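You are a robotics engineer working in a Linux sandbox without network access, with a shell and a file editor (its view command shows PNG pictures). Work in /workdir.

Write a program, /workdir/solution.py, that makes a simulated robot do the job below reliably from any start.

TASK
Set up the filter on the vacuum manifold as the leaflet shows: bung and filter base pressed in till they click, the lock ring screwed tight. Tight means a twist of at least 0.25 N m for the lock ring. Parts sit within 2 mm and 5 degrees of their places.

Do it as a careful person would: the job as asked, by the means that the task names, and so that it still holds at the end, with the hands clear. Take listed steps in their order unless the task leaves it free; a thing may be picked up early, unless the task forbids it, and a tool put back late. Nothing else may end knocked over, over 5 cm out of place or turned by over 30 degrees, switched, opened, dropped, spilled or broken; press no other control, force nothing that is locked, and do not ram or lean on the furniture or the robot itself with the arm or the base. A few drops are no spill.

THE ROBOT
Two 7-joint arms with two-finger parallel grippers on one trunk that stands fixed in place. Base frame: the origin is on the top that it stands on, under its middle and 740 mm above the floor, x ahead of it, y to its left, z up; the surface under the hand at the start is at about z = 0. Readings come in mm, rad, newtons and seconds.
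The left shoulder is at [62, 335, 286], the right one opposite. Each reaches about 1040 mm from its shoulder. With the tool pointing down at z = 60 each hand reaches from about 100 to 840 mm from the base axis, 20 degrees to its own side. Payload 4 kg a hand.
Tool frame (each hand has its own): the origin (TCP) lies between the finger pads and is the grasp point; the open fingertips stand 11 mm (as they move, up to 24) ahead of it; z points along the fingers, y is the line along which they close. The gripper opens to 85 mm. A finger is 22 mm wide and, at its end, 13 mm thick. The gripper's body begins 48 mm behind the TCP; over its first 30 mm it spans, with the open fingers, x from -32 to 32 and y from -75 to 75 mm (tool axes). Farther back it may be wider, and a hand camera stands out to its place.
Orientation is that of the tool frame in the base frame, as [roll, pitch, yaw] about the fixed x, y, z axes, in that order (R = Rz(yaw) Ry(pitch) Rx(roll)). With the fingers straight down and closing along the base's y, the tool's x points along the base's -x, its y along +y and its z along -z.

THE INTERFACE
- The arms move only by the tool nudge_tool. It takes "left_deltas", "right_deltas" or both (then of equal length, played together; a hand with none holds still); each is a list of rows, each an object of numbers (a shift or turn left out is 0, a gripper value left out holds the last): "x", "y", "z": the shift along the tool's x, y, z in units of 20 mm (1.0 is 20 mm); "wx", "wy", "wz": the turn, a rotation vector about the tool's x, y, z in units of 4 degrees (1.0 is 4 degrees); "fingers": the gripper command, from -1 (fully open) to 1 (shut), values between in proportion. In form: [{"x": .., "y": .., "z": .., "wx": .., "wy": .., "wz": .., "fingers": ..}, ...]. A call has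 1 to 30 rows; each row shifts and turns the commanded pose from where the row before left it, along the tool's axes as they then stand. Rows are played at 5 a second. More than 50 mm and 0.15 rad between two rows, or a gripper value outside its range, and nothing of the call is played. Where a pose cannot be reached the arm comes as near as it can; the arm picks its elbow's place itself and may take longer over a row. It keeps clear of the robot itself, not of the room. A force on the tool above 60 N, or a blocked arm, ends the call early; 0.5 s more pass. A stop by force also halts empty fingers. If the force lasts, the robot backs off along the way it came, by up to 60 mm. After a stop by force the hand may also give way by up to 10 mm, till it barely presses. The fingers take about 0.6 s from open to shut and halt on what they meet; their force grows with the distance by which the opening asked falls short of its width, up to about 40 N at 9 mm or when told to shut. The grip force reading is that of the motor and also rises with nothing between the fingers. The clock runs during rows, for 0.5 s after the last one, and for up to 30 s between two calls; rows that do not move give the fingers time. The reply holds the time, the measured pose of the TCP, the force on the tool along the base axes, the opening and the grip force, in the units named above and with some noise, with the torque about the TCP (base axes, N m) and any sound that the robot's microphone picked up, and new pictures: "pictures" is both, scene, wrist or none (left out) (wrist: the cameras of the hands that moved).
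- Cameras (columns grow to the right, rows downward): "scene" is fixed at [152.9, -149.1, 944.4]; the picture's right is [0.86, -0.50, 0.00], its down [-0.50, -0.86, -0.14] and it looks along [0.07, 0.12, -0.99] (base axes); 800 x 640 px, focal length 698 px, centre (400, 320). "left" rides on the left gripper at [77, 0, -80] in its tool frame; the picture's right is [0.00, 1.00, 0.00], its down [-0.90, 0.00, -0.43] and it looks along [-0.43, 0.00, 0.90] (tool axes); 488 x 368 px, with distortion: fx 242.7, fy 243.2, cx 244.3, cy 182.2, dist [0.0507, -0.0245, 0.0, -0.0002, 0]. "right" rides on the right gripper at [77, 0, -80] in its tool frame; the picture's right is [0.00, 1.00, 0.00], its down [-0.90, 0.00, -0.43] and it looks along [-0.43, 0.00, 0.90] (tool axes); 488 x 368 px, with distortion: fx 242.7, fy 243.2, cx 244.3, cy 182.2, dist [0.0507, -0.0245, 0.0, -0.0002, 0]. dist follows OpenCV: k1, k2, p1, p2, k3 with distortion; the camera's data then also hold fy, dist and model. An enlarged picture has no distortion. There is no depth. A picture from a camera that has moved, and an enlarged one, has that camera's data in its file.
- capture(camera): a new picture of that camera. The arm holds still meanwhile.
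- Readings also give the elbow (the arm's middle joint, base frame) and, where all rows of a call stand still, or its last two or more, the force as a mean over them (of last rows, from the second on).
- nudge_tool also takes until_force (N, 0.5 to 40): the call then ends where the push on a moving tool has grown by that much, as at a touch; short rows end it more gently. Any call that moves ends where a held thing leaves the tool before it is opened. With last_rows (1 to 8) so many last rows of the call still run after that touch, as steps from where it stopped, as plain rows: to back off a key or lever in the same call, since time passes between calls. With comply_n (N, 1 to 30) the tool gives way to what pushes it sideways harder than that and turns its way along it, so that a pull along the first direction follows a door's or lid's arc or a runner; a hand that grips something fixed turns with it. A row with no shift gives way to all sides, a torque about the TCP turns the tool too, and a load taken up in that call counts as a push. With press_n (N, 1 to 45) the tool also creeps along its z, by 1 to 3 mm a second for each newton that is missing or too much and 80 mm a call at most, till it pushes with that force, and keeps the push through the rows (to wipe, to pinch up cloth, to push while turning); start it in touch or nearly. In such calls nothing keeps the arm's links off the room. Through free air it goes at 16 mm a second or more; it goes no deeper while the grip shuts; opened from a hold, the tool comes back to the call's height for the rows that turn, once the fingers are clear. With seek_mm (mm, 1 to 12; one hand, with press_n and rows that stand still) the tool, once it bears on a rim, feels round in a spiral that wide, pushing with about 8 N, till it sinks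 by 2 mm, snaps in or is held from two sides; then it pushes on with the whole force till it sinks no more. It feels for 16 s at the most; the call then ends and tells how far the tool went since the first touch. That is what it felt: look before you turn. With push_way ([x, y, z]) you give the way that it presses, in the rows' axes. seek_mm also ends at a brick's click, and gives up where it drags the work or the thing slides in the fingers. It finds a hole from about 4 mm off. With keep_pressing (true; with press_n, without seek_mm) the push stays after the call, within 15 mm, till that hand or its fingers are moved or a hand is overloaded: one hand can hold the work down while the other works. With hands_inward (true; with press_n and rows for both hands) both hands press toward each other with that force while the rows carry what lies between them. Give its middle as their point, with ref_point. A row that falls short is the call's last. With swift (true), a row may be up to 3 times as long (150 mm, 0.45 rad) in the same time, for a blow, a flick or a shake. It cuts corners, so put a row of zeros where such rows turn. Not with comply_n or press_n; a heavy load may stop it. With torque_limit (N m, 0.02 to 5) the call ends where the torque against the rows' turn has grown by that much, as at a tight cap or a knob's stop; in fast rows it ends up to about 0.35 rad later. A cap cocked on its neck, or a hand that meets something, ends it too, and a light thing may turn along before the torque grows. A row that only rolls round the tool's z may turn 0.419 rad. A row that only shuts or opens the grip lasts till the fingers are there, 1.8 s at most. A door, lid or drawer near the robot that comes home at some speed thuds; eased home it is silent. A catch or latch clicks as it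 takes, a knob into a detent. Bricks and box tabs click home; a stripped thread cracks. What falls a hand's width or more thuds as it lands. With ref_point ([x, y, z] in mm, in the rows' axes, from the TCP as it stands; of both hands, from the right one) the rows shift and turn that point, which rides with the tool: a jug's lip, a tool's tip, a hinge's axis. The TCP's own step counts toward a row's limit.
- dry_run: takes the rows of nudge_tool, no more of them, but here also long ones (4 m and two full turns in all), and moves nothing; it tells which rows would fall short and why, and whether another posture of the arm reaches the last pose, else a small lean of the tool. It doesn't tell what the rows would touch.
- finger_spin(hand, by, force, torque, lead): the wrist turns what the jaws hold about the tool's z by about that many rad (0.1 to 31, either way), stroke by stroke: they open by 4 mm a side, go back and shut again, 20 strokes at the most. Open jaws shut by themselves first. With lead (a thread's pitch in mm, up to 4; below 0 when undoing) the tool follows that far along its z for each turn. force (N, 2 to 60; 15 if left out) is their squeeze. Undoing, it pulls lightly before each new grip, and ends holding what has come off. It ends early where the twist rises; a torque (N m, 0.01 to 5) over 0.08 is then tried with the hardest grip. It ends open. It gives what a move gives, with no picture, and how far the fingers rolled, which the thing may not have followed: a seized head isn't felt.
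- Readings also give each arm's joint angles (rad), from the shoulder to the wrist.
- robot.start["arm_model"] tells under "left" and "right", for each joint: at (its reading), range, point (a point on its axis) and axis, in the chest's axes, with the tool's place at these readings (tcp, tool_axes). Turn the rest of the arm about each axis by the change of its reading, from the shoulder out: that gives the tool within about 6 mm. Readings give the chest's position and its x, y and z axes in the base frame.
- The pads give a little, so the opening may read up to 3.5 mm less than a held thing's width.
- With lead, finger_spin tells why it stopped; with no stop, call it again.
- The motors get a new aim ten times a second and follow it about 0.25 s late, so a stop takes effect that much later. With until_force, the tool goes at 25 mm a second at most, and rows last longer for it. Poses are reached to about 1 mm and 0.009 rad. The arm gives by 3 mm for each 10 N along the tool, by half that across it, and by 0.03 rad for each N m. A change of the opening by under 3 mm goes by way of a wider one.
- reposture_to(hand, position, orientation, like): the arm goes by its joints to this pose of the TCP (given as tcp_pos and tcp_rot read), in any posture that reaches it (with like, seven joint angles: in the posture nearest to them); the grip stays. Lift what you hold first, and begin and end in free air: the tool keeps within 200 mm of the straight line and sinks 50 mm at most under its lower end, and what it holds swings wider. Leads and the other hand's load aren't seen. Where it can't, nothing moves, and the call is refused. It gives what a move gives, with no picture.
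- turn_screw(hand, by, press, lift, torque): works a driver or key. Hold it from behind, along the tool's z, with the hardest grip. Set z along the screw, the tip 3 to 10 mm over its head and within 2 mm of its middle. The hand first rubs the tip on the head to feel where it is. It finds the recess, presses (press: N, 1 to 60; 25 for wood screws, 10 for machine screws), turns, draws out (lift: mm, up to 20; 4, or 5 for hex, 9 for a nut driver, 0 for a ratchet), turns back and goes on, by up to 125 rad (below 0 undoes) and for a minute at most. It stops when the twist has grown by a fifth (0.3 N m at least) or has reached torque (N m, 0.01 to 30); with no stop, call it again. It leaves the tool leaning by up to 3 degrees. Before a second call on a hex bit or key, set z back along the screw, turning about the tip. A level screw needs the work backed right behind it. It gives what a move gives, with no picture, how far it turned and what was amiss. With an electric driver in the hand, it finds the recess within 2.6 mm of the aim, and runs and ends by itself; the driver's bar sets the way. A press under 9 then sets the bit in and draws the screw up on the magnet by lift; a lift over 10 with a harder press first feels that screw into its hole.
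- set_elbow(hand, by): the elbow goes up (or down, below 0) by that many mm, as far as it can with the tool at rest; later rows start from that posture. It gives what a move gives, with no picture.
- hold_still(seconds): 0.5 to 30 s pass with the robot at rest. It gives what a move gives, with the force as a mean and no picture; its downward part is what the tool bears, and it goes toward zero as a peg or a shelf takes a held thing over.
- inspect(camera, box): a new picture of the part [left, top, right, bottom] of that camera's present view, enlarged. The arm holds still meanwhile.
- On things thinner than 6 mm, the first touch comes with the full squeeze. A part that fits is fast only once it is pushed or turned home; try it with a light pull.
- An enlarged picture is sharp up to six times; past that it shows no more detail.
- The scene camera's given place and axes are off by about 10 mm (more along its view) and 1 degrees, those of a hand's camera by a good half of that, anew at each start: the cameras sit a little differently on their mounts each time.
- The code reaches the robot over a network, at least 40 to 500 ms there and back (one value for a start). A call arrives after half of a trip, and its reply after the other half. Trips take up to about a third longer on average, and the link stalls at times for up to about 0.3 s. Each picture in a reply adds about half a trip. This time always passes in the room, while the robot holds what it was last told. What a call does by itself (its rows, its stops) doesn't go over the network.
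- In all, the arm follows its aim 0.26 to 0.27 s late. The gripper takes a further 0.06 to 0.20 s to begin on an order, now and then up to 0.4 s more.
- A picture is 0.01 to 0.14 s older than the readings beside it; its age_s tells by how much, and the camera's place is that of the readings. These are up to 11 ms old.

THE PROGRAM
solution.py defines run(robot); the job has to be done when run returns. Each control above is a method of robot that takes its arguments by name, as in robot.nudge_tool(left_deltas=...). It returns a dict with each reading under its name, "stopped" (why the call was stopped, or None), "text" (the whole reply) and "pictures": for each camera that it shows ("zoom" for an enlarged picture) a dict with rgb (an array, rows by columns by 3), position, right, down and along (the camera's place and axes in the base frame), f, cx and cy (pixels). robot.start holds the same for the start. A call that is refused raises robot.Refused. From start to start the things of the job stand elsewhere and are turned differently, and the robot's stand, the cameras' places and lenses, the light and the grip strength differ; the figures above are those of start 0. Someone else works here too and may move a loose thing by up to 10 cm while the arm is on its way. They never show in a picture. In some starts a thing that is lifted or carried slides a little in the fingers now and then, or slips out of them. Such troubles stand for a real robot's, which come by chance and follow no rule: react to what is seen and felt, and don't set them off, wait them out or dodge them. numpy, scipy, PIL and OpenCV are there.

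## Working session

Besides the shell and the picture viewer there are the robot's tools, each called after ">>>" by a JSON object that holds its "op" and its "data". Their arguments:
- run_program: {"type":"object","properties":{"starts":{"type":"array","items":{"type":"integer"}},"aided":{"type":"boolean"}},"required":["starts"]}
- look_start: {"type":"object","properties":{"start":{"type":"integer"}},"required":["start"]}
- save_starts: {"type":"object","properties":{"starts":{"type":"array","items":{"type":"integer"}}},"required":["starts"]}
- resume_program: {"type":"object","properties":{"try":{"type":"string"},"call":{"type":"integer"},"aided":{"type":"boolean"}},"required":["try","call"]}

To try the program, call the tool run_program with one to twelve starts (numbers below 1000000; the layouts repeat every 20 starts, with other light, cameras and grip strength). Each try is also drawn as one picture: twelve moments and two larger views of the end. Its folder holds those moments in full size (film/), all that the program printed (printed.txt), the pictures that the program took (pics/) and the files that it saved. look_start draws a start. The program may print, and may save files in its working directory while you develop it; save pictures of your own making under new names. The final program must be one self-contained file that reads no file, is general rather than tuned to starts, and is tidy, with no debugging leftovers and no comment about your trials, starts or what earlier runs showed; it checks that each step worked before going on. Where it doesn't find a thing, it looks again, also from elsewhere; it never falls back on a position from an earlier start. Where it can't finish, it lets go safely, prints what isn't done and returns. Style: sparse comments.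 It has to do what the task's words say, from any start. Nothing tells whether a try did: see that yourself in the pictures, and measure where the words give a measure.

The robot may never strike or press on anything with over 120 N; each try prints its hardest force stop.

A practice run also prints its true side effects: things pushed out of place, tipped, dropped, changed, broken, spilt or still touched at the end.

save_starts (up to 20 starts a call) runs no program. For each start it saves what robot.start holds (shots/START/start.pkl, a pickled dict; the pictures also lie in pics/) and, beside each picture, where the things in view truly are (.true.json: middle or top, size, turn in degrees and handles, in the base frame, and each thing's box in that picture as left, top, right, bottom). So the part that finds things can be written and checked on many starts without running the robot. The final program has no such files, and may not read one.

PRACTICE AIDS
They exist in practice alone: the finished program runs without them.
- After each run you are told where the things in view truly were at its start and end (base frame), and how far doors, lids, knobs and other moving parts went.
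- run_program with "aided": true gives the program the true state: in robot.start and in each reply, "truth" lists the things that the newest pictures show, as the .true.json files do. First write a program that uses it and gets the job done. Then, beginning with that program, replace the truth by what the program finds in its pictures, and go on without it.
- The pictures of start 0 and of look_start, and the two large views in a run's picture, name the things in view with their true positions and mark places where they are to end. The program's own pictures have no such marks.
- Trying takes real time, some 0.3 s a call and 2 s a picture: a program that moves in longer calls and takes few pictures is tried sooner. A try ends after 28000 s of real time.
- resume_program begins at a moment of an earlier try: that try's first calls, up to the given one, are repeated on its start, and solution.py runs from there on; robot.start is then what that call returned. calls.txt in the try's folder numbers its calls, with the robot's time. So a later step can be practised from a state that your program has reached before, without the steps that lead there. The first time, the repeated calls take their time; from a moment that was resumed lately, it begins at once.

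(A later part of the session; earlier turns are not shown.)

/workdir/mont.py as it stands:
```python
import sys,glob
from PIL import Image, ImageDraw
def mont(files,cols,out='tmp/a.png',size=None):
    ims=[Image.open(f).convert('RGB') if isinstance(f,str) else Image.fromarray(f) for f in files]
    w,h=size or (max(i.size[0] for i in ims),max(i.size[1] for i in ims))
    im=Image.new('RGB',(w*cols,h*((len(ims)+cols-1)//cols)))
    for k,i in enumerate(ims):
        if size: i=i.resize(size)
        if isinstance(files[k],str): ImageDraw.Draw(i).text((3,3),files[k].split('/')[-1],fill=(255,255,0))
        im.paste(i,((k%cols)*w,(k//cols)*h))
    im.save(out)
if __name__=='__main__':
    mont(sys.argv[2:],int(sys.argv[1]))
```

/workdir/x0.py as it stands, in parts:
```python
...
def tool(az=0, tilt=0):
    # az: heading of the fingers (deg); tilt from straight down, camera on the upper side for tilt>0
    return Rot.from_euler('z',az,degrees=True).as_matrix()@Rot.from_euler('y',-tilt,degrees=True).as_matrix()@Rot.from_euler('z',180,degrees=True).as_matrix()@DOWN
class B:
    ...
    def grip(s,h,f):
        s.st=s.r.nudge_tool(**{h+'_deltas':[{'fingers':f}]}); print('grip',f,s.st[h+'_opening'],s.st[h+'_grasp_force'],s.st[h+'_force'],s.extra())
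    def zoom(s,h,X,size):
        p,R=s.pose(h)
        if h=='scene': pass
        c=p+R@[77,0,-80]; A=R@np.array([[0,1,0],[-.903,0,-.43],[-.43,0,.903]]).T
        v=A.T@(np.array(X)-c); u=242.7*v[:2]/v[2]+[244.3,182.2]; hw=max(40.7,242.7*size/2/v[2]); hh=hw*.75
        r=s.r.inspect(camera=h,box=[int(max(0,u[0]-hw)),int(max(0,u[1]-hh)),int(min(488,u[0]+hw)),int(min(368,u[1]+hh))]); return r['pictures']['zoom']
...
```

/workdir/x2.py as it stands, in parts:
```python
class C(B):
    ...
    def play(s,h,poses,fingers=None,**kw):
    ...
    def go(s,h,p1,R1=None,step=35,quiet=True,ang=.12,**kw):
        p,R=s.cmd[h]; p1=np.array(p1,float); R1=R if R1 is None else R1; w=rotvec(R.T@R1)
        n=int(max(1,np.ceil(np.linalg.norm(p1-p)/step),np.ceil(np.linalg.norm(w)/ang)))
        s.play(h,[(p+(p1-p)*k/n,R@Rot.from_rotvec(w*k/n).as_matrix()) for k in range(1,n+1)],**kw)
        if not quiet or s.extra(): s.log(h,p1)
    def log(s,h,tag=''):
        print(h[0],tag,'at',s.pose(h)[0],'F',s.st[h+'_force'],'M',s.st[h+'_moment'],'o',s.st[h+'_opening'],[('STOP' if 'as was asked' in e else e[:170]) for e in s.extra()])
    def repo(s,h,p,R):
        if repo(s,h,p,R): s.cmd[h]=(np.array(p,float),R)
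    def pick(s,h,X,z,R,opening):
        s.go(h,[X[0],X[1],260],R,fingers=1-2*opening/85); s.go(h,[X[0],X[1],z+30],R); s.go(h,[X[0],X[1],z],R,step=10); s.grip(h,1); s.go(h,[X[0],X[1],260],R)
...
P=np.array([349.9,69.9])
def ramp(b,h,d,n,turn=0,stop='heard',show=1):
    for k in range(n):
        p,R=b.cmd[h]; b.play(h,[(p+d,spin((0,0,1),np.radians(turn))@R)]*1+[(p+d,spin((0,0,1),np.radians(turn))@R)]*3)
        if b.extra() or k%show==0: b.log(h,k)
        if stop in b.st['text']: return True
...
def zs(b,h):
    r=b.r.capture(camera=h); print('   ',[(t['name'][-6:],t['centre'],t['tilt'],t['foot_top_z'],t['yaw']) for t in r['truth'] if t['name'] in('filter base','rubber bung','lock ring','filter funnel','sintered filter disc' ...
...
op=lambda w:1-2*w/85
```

>>> {"op": "resume_program", "data": {"try": "015_start36", "call": 27, "aided": true}}

```text
start 36: the program ran to its end; ended at 99 s after 33 calls; force stops 0; side effects: mf holder is still touched; picture: runs/019_start36/film.png
truly, at the start (base frame, mm): sintered filter disc middle [312.0, -151.0, 42.0], turned -64.0 degrees; filter funnel middle [344.0, 217.0, 43.0], turned -66.0 degrees; rubber bung middle [208.0, 183.0, 15.0], turned -78.0 degrees; filter base middle [246.0, 10.0, 36.0], turned -27.0 degrees; lock ring middle [428.0, 13.0, 11.0], turned 68.0 degrees; filter parts stand middle [343.0, -136.0, 19.0], turned -64.0 degrees; clear case cover middle [422.0, 465.0, 52.0], turned -90.0 degrees; test vial middle [295.0, 420.0, 31.0], turned -90.0 degrees; filter leaflet middle [588.0, 73.0, 133.0], turned -91.0 degrees; black vial cap middle [235.0, 420.0, 7.0], turned -90.0 degrees; test vial middle [295.0, 490.0, 31.0], turned -90.0 degrees; black vial cap middle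 [235.0, 490.0, 7.0], turned -90.0 degrees; test vial middle [295.0, 560.0, 31.0], turned -90.0 degrees
truly, at the end (base frame, mm): sintered filter disc middle [312.0, -151.0, 42.0], turned -64.0 degrees; filter funnel middle [344.0, 217.0, 43.0], turned -66.0 degrees; rubber bung middle [350.0, 70.0, 63.0], turned -78.0 degrees; filter base middle [350.0, 70.0, 90.0], turned -28.0 degrees; lock ring middle [428.0, 13.0, 11.0], turned 68.0 degrees; filter parts stand middle [343.0, -136.0, 19.0], turned -64.0 degrees; filter leaflet middle [588.0, 73.0, 133.0], turned -91.0 degrees; clear case cover middle [422.0, 465.0, 52.0], turned -90.0 degrees; test vial middle [295.0, 420.0, 31.0], turned -90.0 degrees; test vial middle [295.0, 490.0, 31.0], turned -90.0 degrees; test vial middle [295.0, 560.0, 31.0], turned -90.0 degrees; black vial cap middle [235.0, 420.0, 7.0], turned -90.0 degrees; black vial cap middle [235.0, 490.0, 7.0], turned -90.0 degrees; black vial cap middle [235.0, 560.0, 7.0], turned -90.0 degrees; test kit case middle [350.0, 740.0, 16.0], turned -90.0 degrees
01, -0.03, -0.02] o 26.8 0.0 []
r press at [349.6  69.8 152.4] F [0.12, 0.06, -0.05] M [0.03, 0.01, 0.0] o 26.8 0.0 []
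r press at [349.6  69.8 152.4] F [-0.23, 0.09, -0.1] M [-0.04, 0.01, 0.02] o 26.8 0.0 []
r press at [349.7  68.9 152.3] F [-0.12, -0.16, -0.11] M [0.01, 0.02, -0.01] o 26.8 0.0 []
r press at [349.5  68.9 151.1] F [0.11, 0.05, -0.07] M [-0.01, 0.07, -0.02] o 26.8 0.0 []
r press at [349.6  69.  151.2] F [0.06, -0.1, 0.1] M [-0.03, -0.01, 0.01] o 26.8 0.0 []
r press at [349.6  69.1 150.8] F [0.0, 0.03, 1.96] M [-0.01, 0.0, -0.02] o 26.8 0.7 []
r press at [349.6  69.1 150.8] F [0.14, -0.09, 2.72] M [-0.01, 0.0, 0.0] o 26.8 0.0 []
r press at [349.8  69.  149.8] F [0.09, -0.12, 3.48] M [-0.01, 0.02, 0.02] o 26.8 0.1 ['heard: snap']
    [('r disc', [312.0, -151.0, 42.0], 0, [38.0, 46.0], -64.0), ('funnel', [344.0, 217.0, 43.0], 0, [0.0, 85.0], -66.0), ('r bung', [350.0, 70.0, 63.0], 0, [48.0, 78.0], -78.0), ('r base', [350.0, 70.0, 90.0], 0, [54.0, 126.0], -28.0), ('k ring', [428.0, 13.0, 11.0], 0, [0.0, 21.0], 68.0)]
r clear at [350.1  69.2 164.8] F [-0.3, -0.3, -0.7] M [-0.02, -0.02, 0.0] o 26.8 0.0 []
grip 1 0.0 23.4 [0.1, 0.5, -0.6] []
r 0 at [313.3  69.7 138.4] F [-0.11, -0.08, -0.1] M [0.01, -0.01, -0.01] o 0.0 23.1 []
r 1 at [314.3  69.6 138.5] F [-0.11, -0.08, -0.21] M [-0.02, 0.02, 0.01] o 0.0 23.6 []
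r 2 at [314.3  69.6 138.5] F [-0.3, 0.04, 0.15] M [-0.01, -0.01, -0.01] o 0.0 23.7 []
r 3 at [314.3  69.6 138.5] F [0.21, 0.05, -0.13] M [-0.03, 0.02, 0.04] o 0.0 23.0 []
r 4 at [314.3  69.6 138.5] F [-0.22, 0.06, 0.03] M [-0.03, -0.04, 0.0] o 0.0 24.0 []
r 5 at [314.4  69.6 138.5] F [-0.49, -0.1, -0.19] M [-0.01, -0.04, 0.01] o 0.0 23.8 []
r 6 at [314.3  69.6 138.5] F [0.1, 0.18, -0.03] M [-0.01, 0.0, 0.01] o 0.0 23.6 []
r 7 at [314.3  69.6 138.5] F [-0.1, 0.2, 0.28] M [-0.01, -0.04, 0.02] o 0.0 23.8 []
r 8 at [315.3  69.6 138.2] F [-0.18, -0.05, 0.0] M [-0.03, -0.03, 0.01] o 0.0 23.5 []
r 9 at [315.3  69.6 138.3] F [0.01, 0.1, -0.09] M [0.0, 0.02, -0.03] o 0.0 23.7 []
r 10 at [315.8  69.6 138.4] F [-1.15, -0.28, 0.37] M [-0.01, 0.01, -0.01] o 0.0 23.6 []
r 11 at [315.6  69.4 138.2] F [-0.16, -0.05, 0.08] M [-0.01, -0.01, 0.01] o 0.0 23.7 ['heard: pop']
    [('r disc', [312.0, -151.0, 42.0], 0, [38.0, 46.0], -64.0), ('funnel', [344.0, 217.0, 43.0], 0, [0.0, 85.0], -66.0), ('r bung', [350.0, 70.0, 63.0], 0, [48.0, 78.0], -78.0), ('r base', [350.0, 70.0, 90.0], 0, [54.0, 126.0], -28.0), ('k ring', [428.0, 13.0, 11.0], 0, [0.0, 21.0], 68.0)]
```

```bash
cd /workdir; cat $(ls -d runs/* | tail -1)/printed.txt | cut -c1-200 | head -30
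```

```text
r start at [350.   70.1 127.8] F [0.4, 0.3, -0.9] M [0.03, -0.01, 0.0] o 46.9 28.7 []
grip -0.41176470588235303 60.6 0.0 [0.7, 0.7, 0.5] []
    [('r disc', [312.0, -151.0, 42.0], 0, [38.0, 46.0], -64.0), ('funnel', [344.0, 217.0, 43.0], 0, [0.0, 85.0], -66.0), ('r bung', [350.0, 70.0, 63.0], 0, [48.0, 78.0], -78.0), ('r base', [350.0, 70.
grip 0.3647058823529412 26.8 0.0 [0.5, 0.4, -0.1] []
r press at [349.8  69.7 153.5] F [0.31, -0.24, -0.1] M [0.01, -0.03, -0.02] o 26.8 0.0 []
r press at [349.6  69.8 152.4] F [0.12, 0.06, -0.05] M [0.03, 0.01, 0.0] o 26.8 0.0 []
r press at [349.6  69.8 152.4] F [-0.23, 0.09, -0.1] M [-0.04, 0.01, 0.02] o 26.8 0.0 []
r press at [349.7  68.9 152.3] F [-0.12, -0.16, -0.11] M [0.01, 0.02, -0.01] o 26.8 0.0 []
r press at [349.5  68.9 151.1] F [0.11, 0.05, -0.07] M [-0.01, 0.07, -0.02] o 26.8 0.0 []
r press at [349.6  69.  151.2] F [0.06, -0.1, 0.1] M [-0.03, -0.01, 0.01] o 26.8 0.0 []
r press at [349.6  69.1 150.8] F [0.0, 0.03, 1.96] M [-0.01, 0.0, -0.02] o 26.8 0.7 []
r press at [349.6  69.1 150.8] F [0.14, -0.09, 2.72] M [-0.01, 0.0, 0.0] o 26.8 0.0 []
r press at [349.8  69.  149.8] F [0.09, -0.12, 3.48] M [-0.01, 0.02, 0.02] o 26.8 0.1 ['heard: snap']
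    [('r disc', [312.0, -151.0, 42.0], 0, [38.0, 46.0], -64.0), ('funnel', [344.0, 217.0, 43.0], 0, [0.0, 85.0], -66.0), ('r bung', [350.0, 70.0, 63.0], 0, [48.0, 78.0], -78.0), ('r base', [350.0, 70.
r clear at [350.1  69.2 164.8] F [-0.3, -0.3, -0.7] M [-0.02, -0.02, 0.0] o 26.8 0.0 []
grip 1 0.0 23.4 [0.1, 0.5, -0.6] []
r 0 at [313.3  69.7 138.4] F [-0.11, -0.08, -0.1] M [0.01, -0.01, -0.01] o 0.0 23.1 []
r 1 at [314.3  69.6 138.5] F [-0.11, -0.08, -0.21] M [-0.02, 0.02, 0.01] o 0.0 23.6 []
r 2 at [314.3  69.6 138.5] F [-0.3, 0.04, 0.15] M [-0.01, -0.01, -0.01] o 0.0 23.7 []
r 3 at [314.3  69.6 138.5] F [0.21, 0.05, -0.13] M [-0.03, 0.02, 0.04] o 0.0 23.0 []
r 4 at [314.3  69.6 138.5] F [-0.22, 0.06, 0.03] M [-0.03, -0.04, 0.0] o 0.0 24.0 []
r 5 at [314.4  69.6 138.5] F [-0.49, -0.1, -0.19] M [-0.01, -0.04, 0.01] o 0.0 23.8 []
r 6 at [314.3  69.6 138.5] F [0.1, 0.18, -0.03] M [-0.01, 0.0, 0.01] o 0.0 23.6 []
r 7 at [314.3  69.6 138.5] F [-0.1, 0.2, 0.28] M [-0.01, -0.04, 0.02] o 0.0 23.8 []
r 8 at [315.3  69.6 138.2] F [-0.18, -0.05, 0.0] M [-0.03, -0.03, 0.01] o 0.0 23.5 []
r 9 at [315.3  69.6 138.3] F [0.01, 0.1, -0.09] M [0.0, 0.02, -0.03] o 0.0 23.7 []
r 10 at [315.8  69.6 138.4] F [-1.15, -0.28, 0.37] M [-0.01, 0.01, -0.01] o 0.0 23.6 []
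r 11 at [315.6  69.4 138.2] F [-0.16, -0.05, 0.08] M [-0.01, -0.01, 0.01] o 0.0 23.7 ['heard: pop']
    [('r disc', [312.0, -151.0, 42.0], 0, [38.0, 46.0], -64.0), ('funnel', [344.0, 217.0, 43.0], 0, [0.0, 85.0], -66.0), ('r bung', [350.0, 70.0, 63.0], 0, [48.0, 78.0], -78.0), ('r base', [350.0, 70.
```

```bash
cd /workdir; sed -n 10,22p runs/019_start36/calls.txt; cat > e1.py <<'E'
def run(robot):
    b=C(robot); h='right'; b.log(h,'start'); R=tool(120,0)
    b.go(h,[*P,260],R)
    b.pick(h,[312,-151],65,R,55)
    b.go(h,[*P,260]); b.go(h,[*P,160]); b.go(h,[*P,151],step=3); b.log(h); b.grip(h,op(45)); b.go(h,[*P,260])
    b.pick(h,[344,217],85,R,65)
    b.go(h,[*P,260]); b.go(h,[*P,220]); b.go(h,[*P,212.5],step=3); b.log(h); b.grip(h,op(60)); b.go(h,[*P,290]); zs(b,h)
    R=tool(180,0); b.go(h,[428,13,290],R); b.pick(h,[428,13],33,R,75); b.log(h,'ring'); b.zoom(h,[428,13,240],120)
    b.go(h,[*P,270]); b.go(h,[*P,247],step=5); b.zoom(h,[*P,215],120); zs(b,h)
    for z in range(242,165,-5):
        b.go(h,[*P,z],step=2.5); b.log(h,z)
    b.zoom(h,[*P,140],120); zs(b,h)
    b.grip(h,op(70)); zs(b,h); b.zoom(h,[*P,140],120); b.go(h,[*P,290]); zs(b,h)
E
cat x0.py x1.py x2.py e1.py > solution.py
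```

```text
10 24.3 s nudge_tool
11 25.7 s nudge_tool
12 27.1 s nudge_tool
13 28.5 s nudge_tool
14 29.7 s nudge_tool
15 31.1 s nudge_tool
16 32.5 s nudge_tool
17 33.5 s nudge_tool
18 34.9 s nudge_tool
19 36.6 s nudge_tool
20 38.2 s nudge_tool
21 40.0 s nudge_tool
22 41.3 s nudge_tool
```

```bash
cd /workdir; sed -n 26,50p runs/019_start36/calls.txt
```

```text
26 48.5 s nudge_tool
27 51.0 s nudge_tool
28 52.2 s nudge_tool
29 53.3 s nudge_tool
30 53.6 s capture
31 55.1 s nudge_tool
32 56.7 s nudge_tool
33 58.3 s nudge_tool
34 59.8 s nudge_tool
35 61.4 s nudge_tool
36 63.0 s nudge_tool
37 64.6 s nudge_tool
38 66.1 s nudge_tool
39 67.7 s nudge_tool
40 69.2 s nudge_tool
41 70.8 s nudge_tool
42 72.8 s nudge_tool
43 73.0 s capture
44 74.5 s nudge_tool
45 77.1 s nudge_tool
46 78.3 s nudge_tool
47 79.6 s nudge_tool
48 81.2 s nudge_tool
49 82.7 s nudge_tool
50 84.3 s nudge_tool
```

>>> {"op": "resume_program", "data": {"try": "019_start36", "call": 43, "aided": true}}

```text
start 36: the program crashed; ended at 120 s after 29 calls; force stops 0; side effects: none; picture: runs/020_start36/film.png
truly, at the start (base frame, mm): sintered filter disc middle [312.0, -151.0, 42.0], turned -64.0 degrees; filter funnel middle [344.0, 217.0, 43.0], turned -66.0 degrees; rubber bung middle [208.0, 183.0, 15.0], turned -78.0 degrees; filter base middle [246.0, 10.0, 36.0], turned -27.0 degrees; lock ring middle [428.0, 13.0, 11.0], turned 68.0 degrees; filter parts stand middle [343.0, -136.0, 19.0], turned -64.0 degrees; clear case cover middle [422.0, 465.0, 52.0], turned -90.0 degrees; test vial middle [295.0, 420.0, 31.0], turned -90.0 degrees; filter leaflet middle [588.0, 73.0, 133.0], turned -91.0 degrees; black vial cap middle [235.0, 420.0, 7.0], turned -90.0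 degrees; test vial middle [295.0, 490.0, 31.0], turned -90.0 degrees; black vial cap middle [235.0, 490.0, 7.0], turned -90.0 degrees; test vial middle [295.0, 560.0, 31.0], turned -90.0 degrees
truly, at the end (base frame, mm): sintered filter disc middle [349.0, 70.0, 126.0], turned -65.0 degrees; filter funnel middle [349.0, 71.0, 169.0], turned -65.0 degrees; rubber bung middle [350.0, 70.0, 63.0], turned -78.0 degrees; filter base middle [350.0, 70.0, 90.0], turned -28.0 degrees; lock ring middle [442.0, 5.0, 11.0], turned 64.0 degrees; filter leaflet middle [588.0, 73.0, 133.0], turned -91.0 degrees; filter parts stand middle [343.0, -136.0, 19.0], turned -64.0 degrees; clear case cover middle [422.0, 465.0, 52.0], turned -90.0 degrees; test vial middle [295.0, 420.0, 31.0], turned -90.0 degrees; test vial middle [295.0, 490.0, 31.0], turned -90.0 degrees; test vial middle [295.0, 560.0, 31.0], turned -90.0 degrees; black vial cap middle [235.0, 420.0, 7.0], turned -90.0 degrees; black vial cap middle [235.0, 490.0, 7.0], turned -90.0 degrees; black vial cap middle [235.0, 560.0, 7.0], turned -90.0 degrees; test kit case middle [350.0, 740.0, 16.0], turned -90.0 degrees
r start at [350.4  70.3 164.6] F [0.4, 0.1, -0.5] M [0.0, 0.0, -0.01] o 27.1 0.0 ['taken']
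grip 1 30.3 28.8 [0.8, 0.2, 0.6] []
r  at [350.   67.5 154.1] F [-0.6, -1.6, 3.1] M [-0.09, 0.0, -0.02] o 30.3 28.9 []
grip -0.05882352941176472 45.3 0.0 [-0.2, -0.6, -1.0] []
grip 1 38.9 28.6 [0.1, -0.1, 0.6] []
r  at [349.5  68.8 212.9] F [-0.3, 0.2, -0.8] M [-0.01, -0.02, 0.03] o 38.9 28.3 []
grip -0.41176470588235303 59.9 0.0 [0.0, -0.4, -0.2] []
    [('r disc', [350.0, 70.0, 126.0], 0, [122.0, 130.0], -66.0), ('funnel', [349.0, 69.0, 169.0], 0, [126.0, 211.0], -67.0), ('r bung', [350.0, 70.0, 63.0], 0, [48.0, 78.0], -78.0), ('r base', [350.0, 70.0, 90.0], 0, [54.0, 126.0], -28.0), ('k ring', [428.0, 13.0, 11.0], 0, [0.0, 21.0], 68.0)]
grip 1 0.1 19.0 [0.4, -1.7, 19.5] []
r [428.  13. 260.] at [430.   13.3  78.1] F [1.0, 2.2, 2.7] M [-0.15, 0.16, 0.02] o 0.1 23.1 ['stopped in row 3 (right hand): the held thing left the tool; the commanded pose is now the measured one']
r ring at [430.   13.3  78.1] F [1.0, 2.2, 2.7] M [-0.15, 0.16, 0.02] o 0.1 23.1 ['stopped in row 3 (right hand): the held thing left the tool; the commanded pose is now the measured one']
Traceback (most recent call last):
  File "solution.py", line 151, in run
    R=tool(180,0); b.go(h,[428,13,290],R); b.pick(h,[428,13],33,R,75); b.log(h,'ring'); b.zoom(h,[428,13,240],120)
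                                                                                        ~~~~~~^^^^^^^^^^^^^^^^^^^^
  File "solution.py", line 37, in zoom
    r=s.r.inspect(camera=h,box=[int(max(0,u[0]-hw)),int(max(0,u[1]-hh)),int(min(488,u[0]+hw)),int(min(368,u[1]+hh))]); return r['pictures']['zoom']
Refused: -416 is not a number from 0 to 368
```

```bash
cd /workdir; R=$(ls -d runs/* | tail -1); cat $R/printed.txt | cut -c1-330 | head -24; python3 mont.py 2 $R/pics/*zoom.png
```

```text
r start at [350.4  70.3 164.6] F [0.4, 0.1, -0.5] M [0.0, 0.0, -0.01] o 27.1 0.0 ['taken']
grip 1 30.3 28.8 [0.8, 0.2, 0.6] []
r  at [350.   67.5 154.1] F [-0.6, -1.6, 3.1] M [-0.09, 0.0, -0.02] o 30.3 28.9 []
grip -0.05882352941176472 45.3 0.0 [-0.2, -0.6, -1.0] []
grip 1 38.9 28.6 [0.1, -0.1, 0.6] []
r  at [349.5  68.8 212.9] F [-0.3, 0.2, -0.8] M [-0.01, -0.02, 0.03] o 38.9 28.3 []
grip -0.41176470588235303 59.9 0.0 [0.0, -0.4, -0.2] []
    [('r disc', [350.0, 70.0, 126.0], 0, [122.0, 130.0], -66.0), ('funnel', [349.0, 69.0, 169.0], 0, [126.0, 211.0], -67.0), ('r bung', [350.0, 70.0, 63.0], 0, [48.0, 78.0], -78.0), ('r base', [350.0, 70.0, 90.0], 0, [54.0, 126.0], -28.0), ('k ring', [428.0, 13.0, 11.0], 0, [0.0, 21.0], 68.0)]
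grip 1 0.1 19.0 [0.4, -1.7, 19.5] []
r [428.  13. 260.] at [430.   13.3  78.1] F [1.0, 2.2, 2.7] M [-0.15, 0.16, 0.02] o 0.1 23.1 ['stopped in row 3 (right hand): the held thing left the tool; the commanded pose is now the measured one']
r ring at [430.   13.3  78.1] F [1.0, 2.2, 2.7] M [-0.15, 0.16, 0.02] o 0.1 23.1 ['stopped in row 3 (right hand): the held thing left the tool; the commanded pose is now the measured one']
Traceback (most recent call last):
  File "solution.py", line 151, in run
    R=tool(180,0); b.go(h,[428,13,290],R); b.pick(h,[428,13],33,R,75); b.log(h,'ring'); b.zoom(h,[428,13,240],120)
                                                                                        ~~~~~~^^^^^^^^^^^^^^^^^^^^
  File "solution.py", line 37, in zoom
    r=s.r.inspect(camera=h,box=[int(max(0,u[0]-hw)),int(max(0,u[1]-hh)),int(min(488,u[0]+hw)),int(min(368,u[1]+hh))]); return r['pictures']['zoom']
  File "/workdir/mont.py", line 13, in <module>
    mont(sys.argv[2:],int(sys.argv[1]))
    ~~~~^^^^^^^^^^^^^^^^^^^^^^^^^^^^^^^
  File "/workdir/mont.py", line 4, in mont
    ims=[Image.open(f).convert('RGB') if isinstance(f,str) else Image.fromarray(f) for f in files]
         ~~~~~~~~~~^^^
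FileNotFoundError: [Errno 2] No such file or directory: 'runs/020_start36/pics/*zoom.png'
```

View /workdir/tmp/a.png

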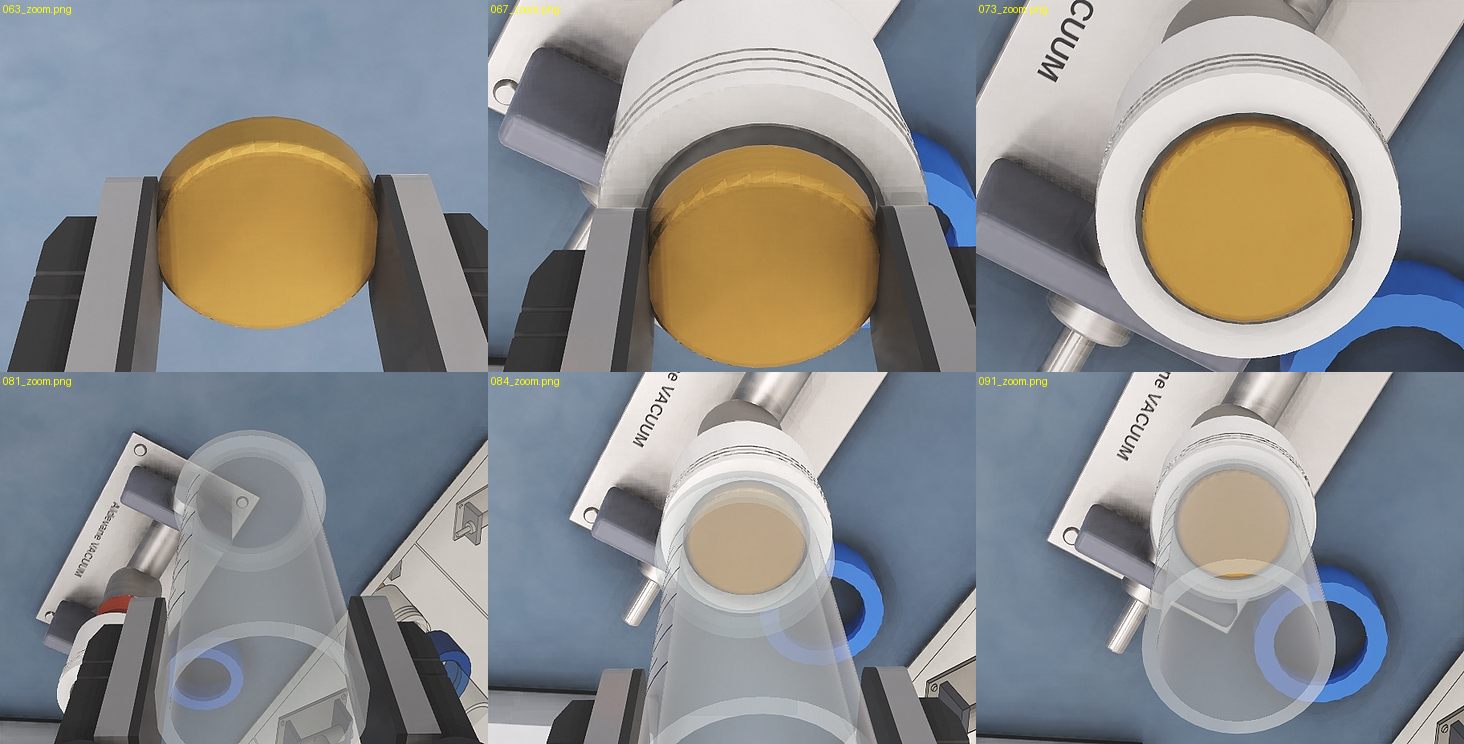

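View /workdir/runs/020_start36/film.png

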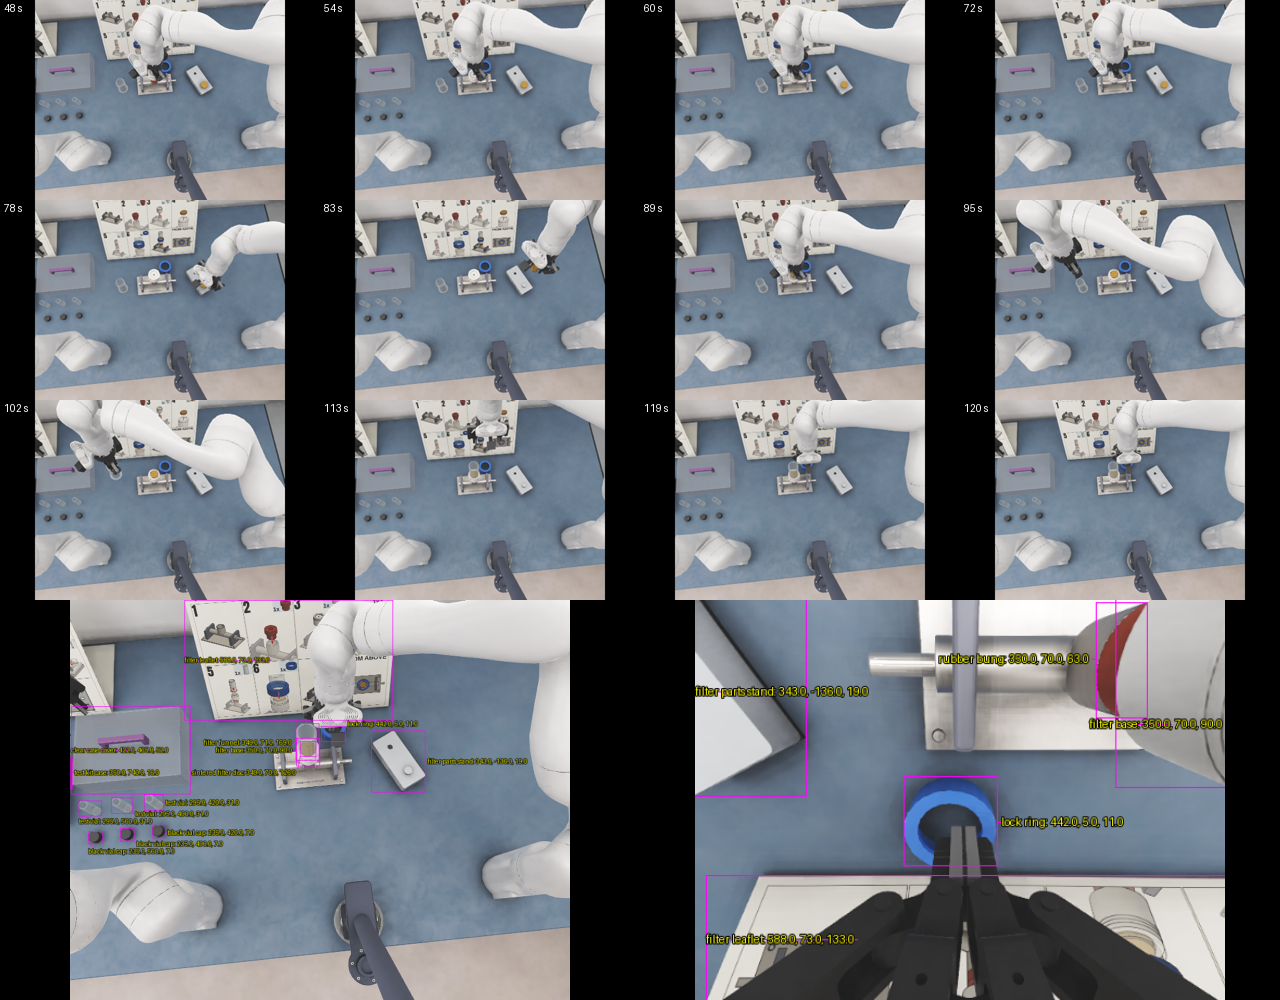

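```bash
cd /workdir; tail -12 runs/020_start36/calls.txt; ls runs/020_start36/film runs/020_start36/pics
```

```text
60 103.3 s nudge_tool
61 104.4 s nudge_tool
62 105.8 s nudge_tool
63 107.2 s nudge_tool
64 108.5 s nudge_tool
65 108.8 s capture
66 111.4 s nudge_tool
67 112.9 s nudge_tool
68 114.9 s nudge_tool
69 116.3 s nudge_tool
70 117.9 s nudge_tool
71 119.2 s nudge_tool
runs/020_start36/film:
00_48s.png
01_54s.png
02_60s.png
03_72s.png
04_78s.png
05_83s.png
06_89s.png
07_95s.png
08_102s.png
09_113s.png
10_119s.png
11_120s.png

runs/020_start36/pics:
058_right.json
058_right.png
086_right.json
086_right.png
```

```bash
cd /workdir; cat > e1.py <<'E'
def run(robot):
    b=C(robot); h='right'; b.log(h,'start'); R=tool(0,0)
    b.repo(h,[400,13,300],R); b.pick(h,[428,13],33,R,75); b.log(h,'ring'); b.zoom(h,[428,13,240],120)
    b.go(h,[*P,270]); b.go(h,[*P,247],step=5); b.zoom(h,[*P,215],120); zs(b,h)
    for z in range(242,165,-5):
        b.go(h,[*P,z],step=2.5); b.log(h,z)
    b.zoom(h,[*P,140],120); zs(b,h)
    b.grip(h,op(70)); zs(b,h); b.zoom(h,[*P,140],120); b.go(h,[*P,290]); zs(b,h)
E
cat x0.py x1.py x2.py e1.py > solution.py
```

```text
(no output)
```

>>> {"op": "resume_program", "data": {"try": "020_start36", "call": 65, "aided": true}}

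```text
start 36: the program ran to its end; ended at 149 s after 34 calls; force stops 0; side effects: none; picture: runs/021_start36/film.png
truly, at the start (base frame, mm): sintered filter disc middle [312.0, -151.0, 42.0], turned -64.0 degrees; filter funnel middle [344.0, 217.0, 43.0], turned -66.0 degrees; rubber bung middle [208.0, 183.0, 15.0], turned -78.0 degrees; filter base middle [246.0, 10.0, 36.0], turned -27.0 degrees; lock ring middle [428.0, 13.0, 11.0], turned 68.0 degrees; filter parts stand middle [343.0, -136.0, 19.0], turned -64.0 degrees; clear case cover middle [422.0, 465.0, 52.0], turned -90.0 degrees; test vial middle [295.0, 420.0, 31.0], turned -90.0 degrees; filter leaflet middle [588.0, 73.0, 133.0], turned -91.0 degrees; black vial cap middle [235.0, 420.0, 7.0], turned -90.0 degrees; test vial middle [295.0, 490.0, 31.0], turned -90.0 degrees; black vial cap middle [235.0, 490.0, 7.0], turned -90.0 degrees; test vial middle [295.0, 560.0, 31.0], turned -90.0 degrees
truly, at the end (base frame, mm): sintered filter disc middle [350.0, 70.0, 126.0], turned -65.0 degrees; filter funnel middle [350.0, 70.0, 169.0], turned -67.0 degrees; rubber bung middle [350.0, 70.0, 63.0], turned -78.0 degrees; filter base middle [350.0, 70.0, 90.0], turned -28.0 degrees; lock ring middle [350.0, 70.0, 135.0], turned 68.0 degrees; filter leaflet middle [588.0, 73.0, 133.0], turned -91.0 degrees; clear case cover middle [422.0, 465.0, 52.0], turned -90.0 degrees; test vial middle [295.0, 420.0, 31.0], turned -90.0 degrees; test vial middle [295.0, 490.0, 31.0], turned -90.0 degrees; test vial middle [295.0, 560.0, 31.0], turned -90.0 degrees; filter parts stand middle [343.0, -136.0, 19.0], turned -64.0 degrees; black vial cap middle [235.0, 420.0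, 7.0], turned -90.0 degrees; black vial cap middle [235.0, 490.0, 7.0], turned -90.0 degrees; black vial cap middle [235.0, 560.0, 7.0], turned -90.0 degrees; test kit case middle [350.0, 740.0, 16.0], turned -90.0 degrees
, -65.0), ('funnel', [349.0, 69.0, 169.0], 0, [126.0, 211.0], -66.0), ('r base', [350.0, 70.0, 90.0], 0, [54.0, 126.0], -28.0), ('k ring', [350.0, 70.0, 223.0], 0, [212.0, 233.0], 68.0)]
r 242 at [349.6  69.7 241.2] F [0.1, -0.1, -0.5] M [0.02, 0.0, -0.01] o 57.6 28.3 []
r 237 at [349.9  69.7 236.9] F [0.2, 0.0, 0.8] M [0.0, 0.04, -0.03] o 57.6 28.9 []
r 232 at [349.7  69.6 231.2] F [0.9, 0.7, -0.6] M [-0.01, 0.01, 0.01] o 57.6 28.9 []
r 227 at [350.   69.8 226.8] F [-0.2, 0.4, 0.3] M [-0.02, -0.01, 0.03] o 57.6 28.3 []
r 222 at [350.1  69.8 221.6] F [-0.5, 0.7, 0.4] M [-0.02, -0.01, 0.0] o 57.6 29.3 []
r 217 at [349.8  69.8 216.7] F [-0.4, -0.1, -0.3] M [0.0, -0.02, -0.03] o 57.6 28.8 []
r 212 at [349.8  68.7 212. ] F [0.1, 0.5, -0.8] M [0.06, 0.02, 0.0] o 57.6 28.7 []
r 207 at [349.7  68.9 207.2] F [0.3, 0.3, -0.2] M [0.03, 0.02, 0.01] o 57.6 28.7 []
r 202 at [350.   70.1 201.9] F [0.4, -0.6, 0.3] M [0.01, 0.01, 0.01] o 57.6 28.9 []
r 197 at [350.   69.8 195.9] F [-0.1, -0.5, -0.1] M [-0.02, -0.03, -0.01] o 57.6 28.5 []
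r 192 at [350.4  70.1 191.3] F [0.3, 0.0, -0.1] M [0.01, -0.01, 0.0] o 57.6 28.8 []
r 187 at [350.1  69.3 187. ] F [0.9, 0.1, -0.4] M [-0.01, 0.01, -0.02] o 57.6 28.9 []
r 182 at [350.4  69.8 181.6] F [-0.5, -0.2, -0.5] M [0.0, 0.03, -0.02] o 57.6 28.4 []
r 177 at [350.3  69.6 175.6] F [-0.4, -0.3, 0.1] M [0.02, 0.03, -0.01] o 57.6 28.8 []
r 172 at [350.2  70.3 171.8] F [0.5, 0.9, -1.2] M [0.02, 0.03, -0.02] o 57.6 28.7 []
r 167 at [350.   70.3 166.8] F [-0.9, 0.1, 0.7] M [-0.02, 0.03, 0.01] o 57.6 28.6 []
    [('r disc', [350.0, 70.0, 126.0], 0, [122.0, 130.0], -65.0), ('funnel', [350.0, 70.0, 169.0], 0, [126.0, 211.0], -67.0), ('r bung', [350.0, 70.0, 63.0], 0, [48.0, 78.0], -78.0), ('r base', [350.0, 70.0, 90.0], 0, [54.0, 126.0], -28.0), ('k ring', [350.0, 70.0, 144.0], 0, [133.0, 154.0], 68.0)]
grip -0.6470588235294117 70.2 0.0 [0.1, 0.1, 0.9] []
    [('r disc', [350.0, 70.0, 126.0], 0, [122.0, 130.0], -65.0), ('funnel', [350.0, 70.0, 169.0], 0, [126.0, 211.0], -67.0), ('r bung', [350.0, 70.0, 63.0], 0, [48.0, 78.0], -78.0), ('r base', [350.0, 70.0, 90.0], 0, [54.0, 126.0], -28.0), ('k ring', [350.0, 70.0, 135.0], 0, [124.0, 145.0], 68.0)]
    [('r disc', [350.0, 70.0, 126.0], 0, [122.0, 130.0], -65.0), ('funnel', [350.0, 70.0, 169.0], 0, [126.0, 211.0], -67.0), ('r bung', [350.0, 70.0, 63.0], 0, [48.0, 78.0], -78.0), ('r base', [350.0, 70.0, 90.0], 0, [54.0, 126.0], -28.0), ('k ring', [350.0, 70.0, 135.0], 0, [124.0, 145.0], 68.0)]
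```

```bash
cd /workdir; R=$(ls -d runs/* | tail -1); cat $R/printed.txt | cut -c1-330 | head -12; python3 mont.py 2 $R/pics/*zoom.png
```

```text
r start at [348.9  69.8 290.5] F [0.4, 0.1, -0.5] M [0.0, 0.0, -0.01] o 60.3 0.0 ['taken']
repo right [400.  13. 300.] dt 6.4 err [ 0.   0.1 -0.1] q [ 1.    0.43  0.34  1.34 -0.14  1.39 -0.66] dq [ 0.01  0.    0.02  0.   -0.01 -0.    0.01] []
grip 1 57.6 28.9 [-0.9, 1.0, -0.6] []
r ring at [428.7  11.8 259.5] F [0.4, 0.2, -0.3] M [0.03, 0.02, 0.0] o 57.6 28.9 []
    [('r disc', [350.0, 70.0, 126.0], 0, [122.0, 130.0], -65.0), ('funnel', [349.0, 69.0, 169.0], 0, [126.0, 211.0], -66.0), ('r base', [350.0, 70.0, 90.0], 0, [54.0, 126.0], -28.0), ('k ring', [350.0, 70.0, 223.0], 0, [212.0, 233.0], 68.0)]
r 242 at [349.6  69.7 241.2] F [0.1, -0.1, -0.5] M [0.02, 0.0, -0.01] o 57.6 28.3 []
r 237 at [349.9  69.7 236.9] F [0.2, 0.0, 0.8] M [0.0, 0.04, -0.03] o 57.6 28.9 []
r 232 at [349.7  69.6 231.2] F [0.9, 0.7, -0.6] M [-0.01, 0.01, 0.01] o 57.6 28.9 []
r 227 at [350.   69.8 226.8] F [-0.2, 0.4, 0.3] M [-0.02, -0.01, 0.03] o 57.6 28.3 []
r 222 at [350.1  69.8 221.6] F [-0.5, 0.7, 0.4] M [-0.02, -0.01, 0.0] o 57.6 29.3 []
r 217 at [349.8  69.8 216.7] F [-0.4, -0.1, -0.3] M [0.0, -0.02, -0.03] o 57.6 28.8 []
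r 212 at [349.8  68.7 212. ] F [0.1, 0.5, -0.8] M [0.06, 0.02, 0.0] o 57.6 28.7 []
```

View /workdir/tmp/a.png

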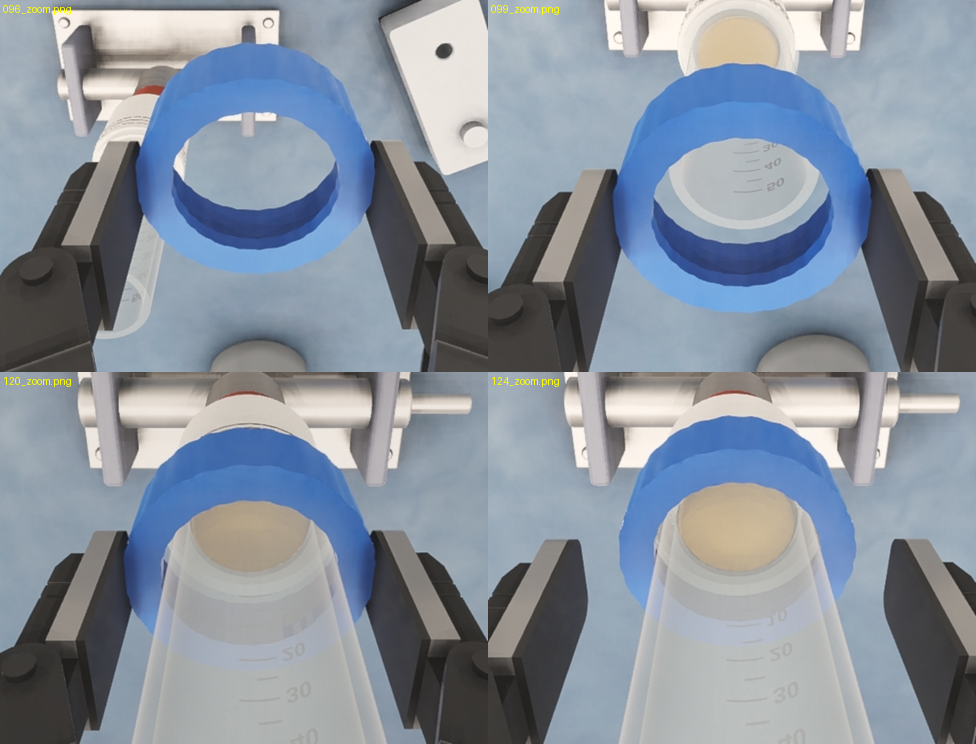

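```bash
cd /workdir; tail -3 runs/021_start36/calls.txt; cat >> x2.py <<'E'
def side(az,tilt,z,back=8):
    a=np.radians(az); return np.array([P[0]-back*np.cos(a),P[1]-back*np.sin(a),z]),tool(az,tilt)
def arc(b,h,a0,a1,tilt,z0,z1,step=5,**kw):
    n=int(np.ceil(abs(a1-a0)/step)); b.play(h,[side(a0+(a1-a0)*k/n,tilt,z0+(z1-z0)*k/n) for k in range(1,n+1)],**kw)
E
cat > e1.py <<'E'
def run(robot):
    b=C(robot); h='right'; b.log(h,'start')
    b.repo(h,[400,-20,280],tool(135,0)); b.go(h,*side(135,65,240,90),fingers=op(75)); b.go(h,*side(135,65,165,60)); b.go(h,*side(135,65,140),step=10); b.log(h,'at ring'); print(b.st['right_joint angles']); zs(b,h)
    for s in range(3):
        b.grip(h,op(54)); b.log(h,'grip')
        for a in (135,120,105): arc(b,h,a,a-15,65,140,140); b.log(h,a-15)
        b.grip(h,op(68)); zs(b,h); arc(b,h,90,135,65,140,140)
E
cat x0.py x1.py x2.py e1.py > solution.py
```

```text
97 146.8 s inspect
98 148.5 s nudge_tool
99 148.8 s capture
```

>>> {"op": "resume_program", "data": {"try": "021_start36", "call": 99, "aided": true}}

```text
start 36: the program ran to its end; ended at 194 s after 26 calls; force stops 0; side effects: none; picture: runs/022_start36/film.png
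truly, at the start (base frame, mm): sintered filter disc middle [312.0, -151.0, 42.0], turned -64.0 degrees; filter funnel middle [344.0, 217.0, 43.0], turned -66.0 degrees; rubber bung middle [208.0, 183.0, 15.0], turned -78.0 degrees; filter base middle [246.0, 10.0, 36.0], turned -27.0 degrees; lock ring middle [428.0, 13.0, 11.0], turned 68.0 degrees; filter parts stand middle [343.0, -136.0, 19.0], turned -64.0 degrees; clear case cover middle [422.0, 465.0, 52.0], turned -90.0 degrees; test vial middle [295.0, 420.0, 31.0], turned -90.0 degrees; filter leaflet middle [588.0, 73.0, 133.0], turned -91.0 degrees; black vial cap middle [235.0, 420.0, 7.0], turned -90.0 degrees; test vial middle [295.0, 490.0, 31.0], turned -90.0 degrees; black vial cap middle [235.0, 490.0, 7.0], turned -90.0 degrees; test vial middle [295.0, 560.0, 31.0], turned -90.0 degrees
truly, at the end (base frame, mm): sintered filter disc middle [350.0, 69.0, 126.0], turned -105.0 degrees; filter funnel middle [350.0, 69.0, 169.0], turned -107.0 degrees; filter base middle [351.0, 69.0, 90.0], turned -68.0 degrees; lock ring middle [351.0, 69.0, 134.0], turned -65.0 degrees; filter leaflet middle [588.0, 73.0, 133.0], turned -91.0 degrees; filter parts stand middle [343.0, -136.0, 19.0], turned -64.0 degrees; clear case cover middle [422.0, 465.0, 52.0], turned -90.0 degrees; test vial middle [295.0, 420.0, 31.0], turned -90.0 degrees; test vial middle [295.0, 490.0, 31.0], turned -90.0 degrees; test vial middle [295.0, 560.0, 31.0], turned -90.0 degrees; black vial cap middle [235.0, 420.0, 7.0], turned -90.0 degrees; black vial cap middle [235.0, 490.0, 7.0], turned -90.0 degrees; black vial cap middle [235.0, 560.0, 7.0], turned -90.0 degrees; test kit case middle [350.0, 740.0, 16.0],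 turned -90.0 degrees
 0.01  0.   -0.02] []
r at ring at [354.3  64.3 140.9] F [0.7, 0.9, -0.6] M [0.0, 0.0, -0.03] o 75.5 0.2 []
[0.202, 0.993, -0.298, 1.541, -0.812, 1.285, 2.438]
    [('r disc', [350.0, 70.0, 126.0], 0, [122.0, 130.0], -65.0), ('funnel', [350.0, 70.0, 169.0], 0, [126.0, 211.0], -67.0), ('r base', [350.0, 70.0, 90.0], 0, [54.0, 126.0], -28.0), ('k ring', [350.0, 70.0, 135.0], 0, [124.0, 145.0], 68.0)]
grip -0.2705882352941176 57.4 11.3 [1.5, 0.2, 2.3] ['heard: pop']
r grip at [354.8  64.2 141.4] F [0.91, 0.08, 1.26] M [-0.04, -0.06, 0.0] o 57.4 11.3 ['heard: pop']
r 120 at [353.7  62.5 141.2] F [-0.6, 0.3, 3.3] M [0.0, 0.05, 0.02] o 57.4 11.3 []
r 105 at [352.3  62.3 141. ] F [-0.2, -0.5, 1.0] M [0.06, 0.06, -0.01] o 57.4 11.1 []
r 90 at [350.3  61.4 141. ] F [-0.4, 0.6, 2.9] M [0.07, 0.04, -0.01] o 57.4 11.2 []
grip -0.6000000000000001 67.9 0.0 [-0.2, 0.1, 1.8] []
    [('r disc', [350.0, 69.0, 126.0], 0, [122.0, 130.0], -79.0), ('funnel', [350.0, 69.0, 169.0], 0, [126.0, 211.0], -82.0), ('r base', [351.0, 69.0, 90.0], 0, [54.0, 126.0], -42.0), ('k ring', [351.0, 69.0, 134.0], 0, [124.0, 145.0], 24.0)]
grip -0.2705882352941176 57.6 10.9 [1.3, 0.4, 2.7] []
r grip at [355.4  63.8 141.1] F [0.6, 0.25, 0.97] M [0.11, 0.02, -0.05] o 57.6 10.9 []
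r 120 at [354.1  62.  140.8] F [-0.8, 0.5, 4.3] M [0.01, 0.06, 0.0] o 57.6 11.0 []
r 105 at [352.   61.4 140.7] F [0.9, 0.5, 2.3] M [0.13, 0.01, -0.01] o 57.6 11.3 []
r 90 at [350.1  61.6 140.6] F [0.4, 0.6, 0.1] M [0.04, 0.01, 0.0] o 57.6 11.4 []
grip -0.6000000000000001 68.1 0.1 [0.4, 0.2, -0.4] []
    [('r disc', [350.0, 69.0, 126.0], 0, [122.0, 130.0], -81.0), ('funnel', [350.0, 69.0, 169.0], 0, [126.0, 211.0], -83.0), ('r base', [350.0, 69.0, 90.0], 0, [54.0, 126.0], -44.0), ('k ring', [350.0, 69.0, 134.0], 0, [124.0, 145.0], -21.0)]
grip -0.2705882352941176 57.8 10.8 [0.3, 0.5, -0.2] []
r grip at [356.6  62.9 140.6] F [0.18, 0.17, 0.14] M [0.0, -0.01, -0.03] o 57.8 10.8 []
r 120 at [354.8  61.3 140.6] F [0.3, 0.1, -0.2] M [-0.01, -0.02, 0.03] o 57.8 11.4 []
r 105 at [352.6  61.1 140.5] F [0.8, -1.0, 0.1] M [0.01, 0.03, -0.02] o 57.8 11.0 []
r 90 at [350.5  60.3 140.5] F [0.0, -1.0, 0.4] M [0.03, -0.04, 0.01] o 57.8 11.5 []
grip -0.6000000000000001 68.0 0.1 [0.1, 0.9, -0.5] []
    [('r disc', [350.0, 69.0, 126.0], 0, [122.0, 130.0], -105.0), ('funnel', [350.0, 69.0, 169.0], 0, [126.0, 211.0], -107.0), ('r base', [351.0, 69.0, 90.0], 0, [54.0, 126.0], -68.0), ('k ring', [351.0, 69.0, 134.0], 0, [123.0, 144.0], -65.0)]
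```

```bash
cd /workdir; R=$(ls -d runs/* | tail -1); cat $R/printed.txt | cut -c1-390 | head -12
```

```text
r start at [348.7  72.2 290.6] F [0.4, 0.1, -0.5] M [0.0, 0.0, -0.01] o 70.7 0.0 ['taken']
repo right [400. -20. 280.] dt 8.3 err [-0.2  0.3  0.1] q [ 0.74  0.38  0.    1.46 -0.    1.29  1.62] dq [-0.02  0.   -0.04 -0.    0.01  0.   -0.02] []
r at ring at [354.3  64.3 140.9] F [0.7, 0.9, -0.6] M [0.0, 0.0, -0.03] o 75.5 0.2 []
[0.202, 0.993, -0.298, 1.541, -0.812, 1.285, 2.438]
    [('r disc', [350.0, 70.0, 126.0], 0, [122.0, 130.0], -65.0), ('funnel', [350.0, 70.0, 169.0], 0, [126.0, 211.0], -67.0), ('r base', [350.0, 70.0, 90.0], 0, [54.0, 126.0], -28.0), ('k ring', [350.0, 70.0, 135.0], 0, [124.0, 145.0], 68.0)]
grip -0.2705882352941176 57.4 11.3 [1.5, 0.2, 2.3] ['heard: pop']
r grip at [354.8  64.2 141.4] F [0.91, 0.08, 1.26] M [-0.04, -0.06, 0.0] o 57.4 11.3 ['heard: pop']
r 120 at [353.7  62.5 141.2] F [-0.6, 0.3, 3.3] M [0.0, 0.05, 0.02] o 57.4 11.3 []
r 105 at [352.3  62.3 141. ] F [-0.2, -0.5, 1.0] M [0.06, 0.06, -0.01] o 57.4 11.1 []
r 90 at [350.3  61.4 141. ] F [-0.4, 0.6, 2.9] M [0.07, 0.04, -0.01] o 57.4 11.2 []
grip -0.6000000000000001 67.9 0.0 [-0.2, 0.1, 1.8] []
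    [('r disc', [350.0, 69.0, 126.0], 0, [122.0, 130.0], -79.0), ('funnel', [350.0, 69.0, 169.0], 0, [126.0, 211.0], -82.0), ('r base', [351.0, 69.0, 90.0], 0, [54.0, 126.0], -42.0), ('k ring', [351.0, 69.0, 134.0], 0, [124.0, 145.0], 24.0)]
```

```bash
cd /workdir; cat > e1.py <<'E'
def setf(b,h,F,n=10):
    for k in range(n):
        e=np.array(b.st.get(h+'_mean force',b.st[h+'_force']))-F
        if k and np.abs(e).max()<.7: break
        p,R=b.cmd[h]; b.play(h,[(p+np.clip(e*[.4,.4,.4],-1,1),R)]*5); b.log(h,'setf')
        if 'pop' in b.st['text']: return True
def run(robot):
    b=C(robot); h='right'; b.log(h,'start'); R=tool(90,0)
    b.repo(h,[*P,240],R); b.go(h,[*P,165]); b.go(h,[*P,151],step=3)
    if setf(b,h,[0,0,22],30): return
    ramp(b,h,[0,.4,0],30)
E
cat x0.py x1.py x2.py e1.py > solution.py
```

```text
(no output)
```

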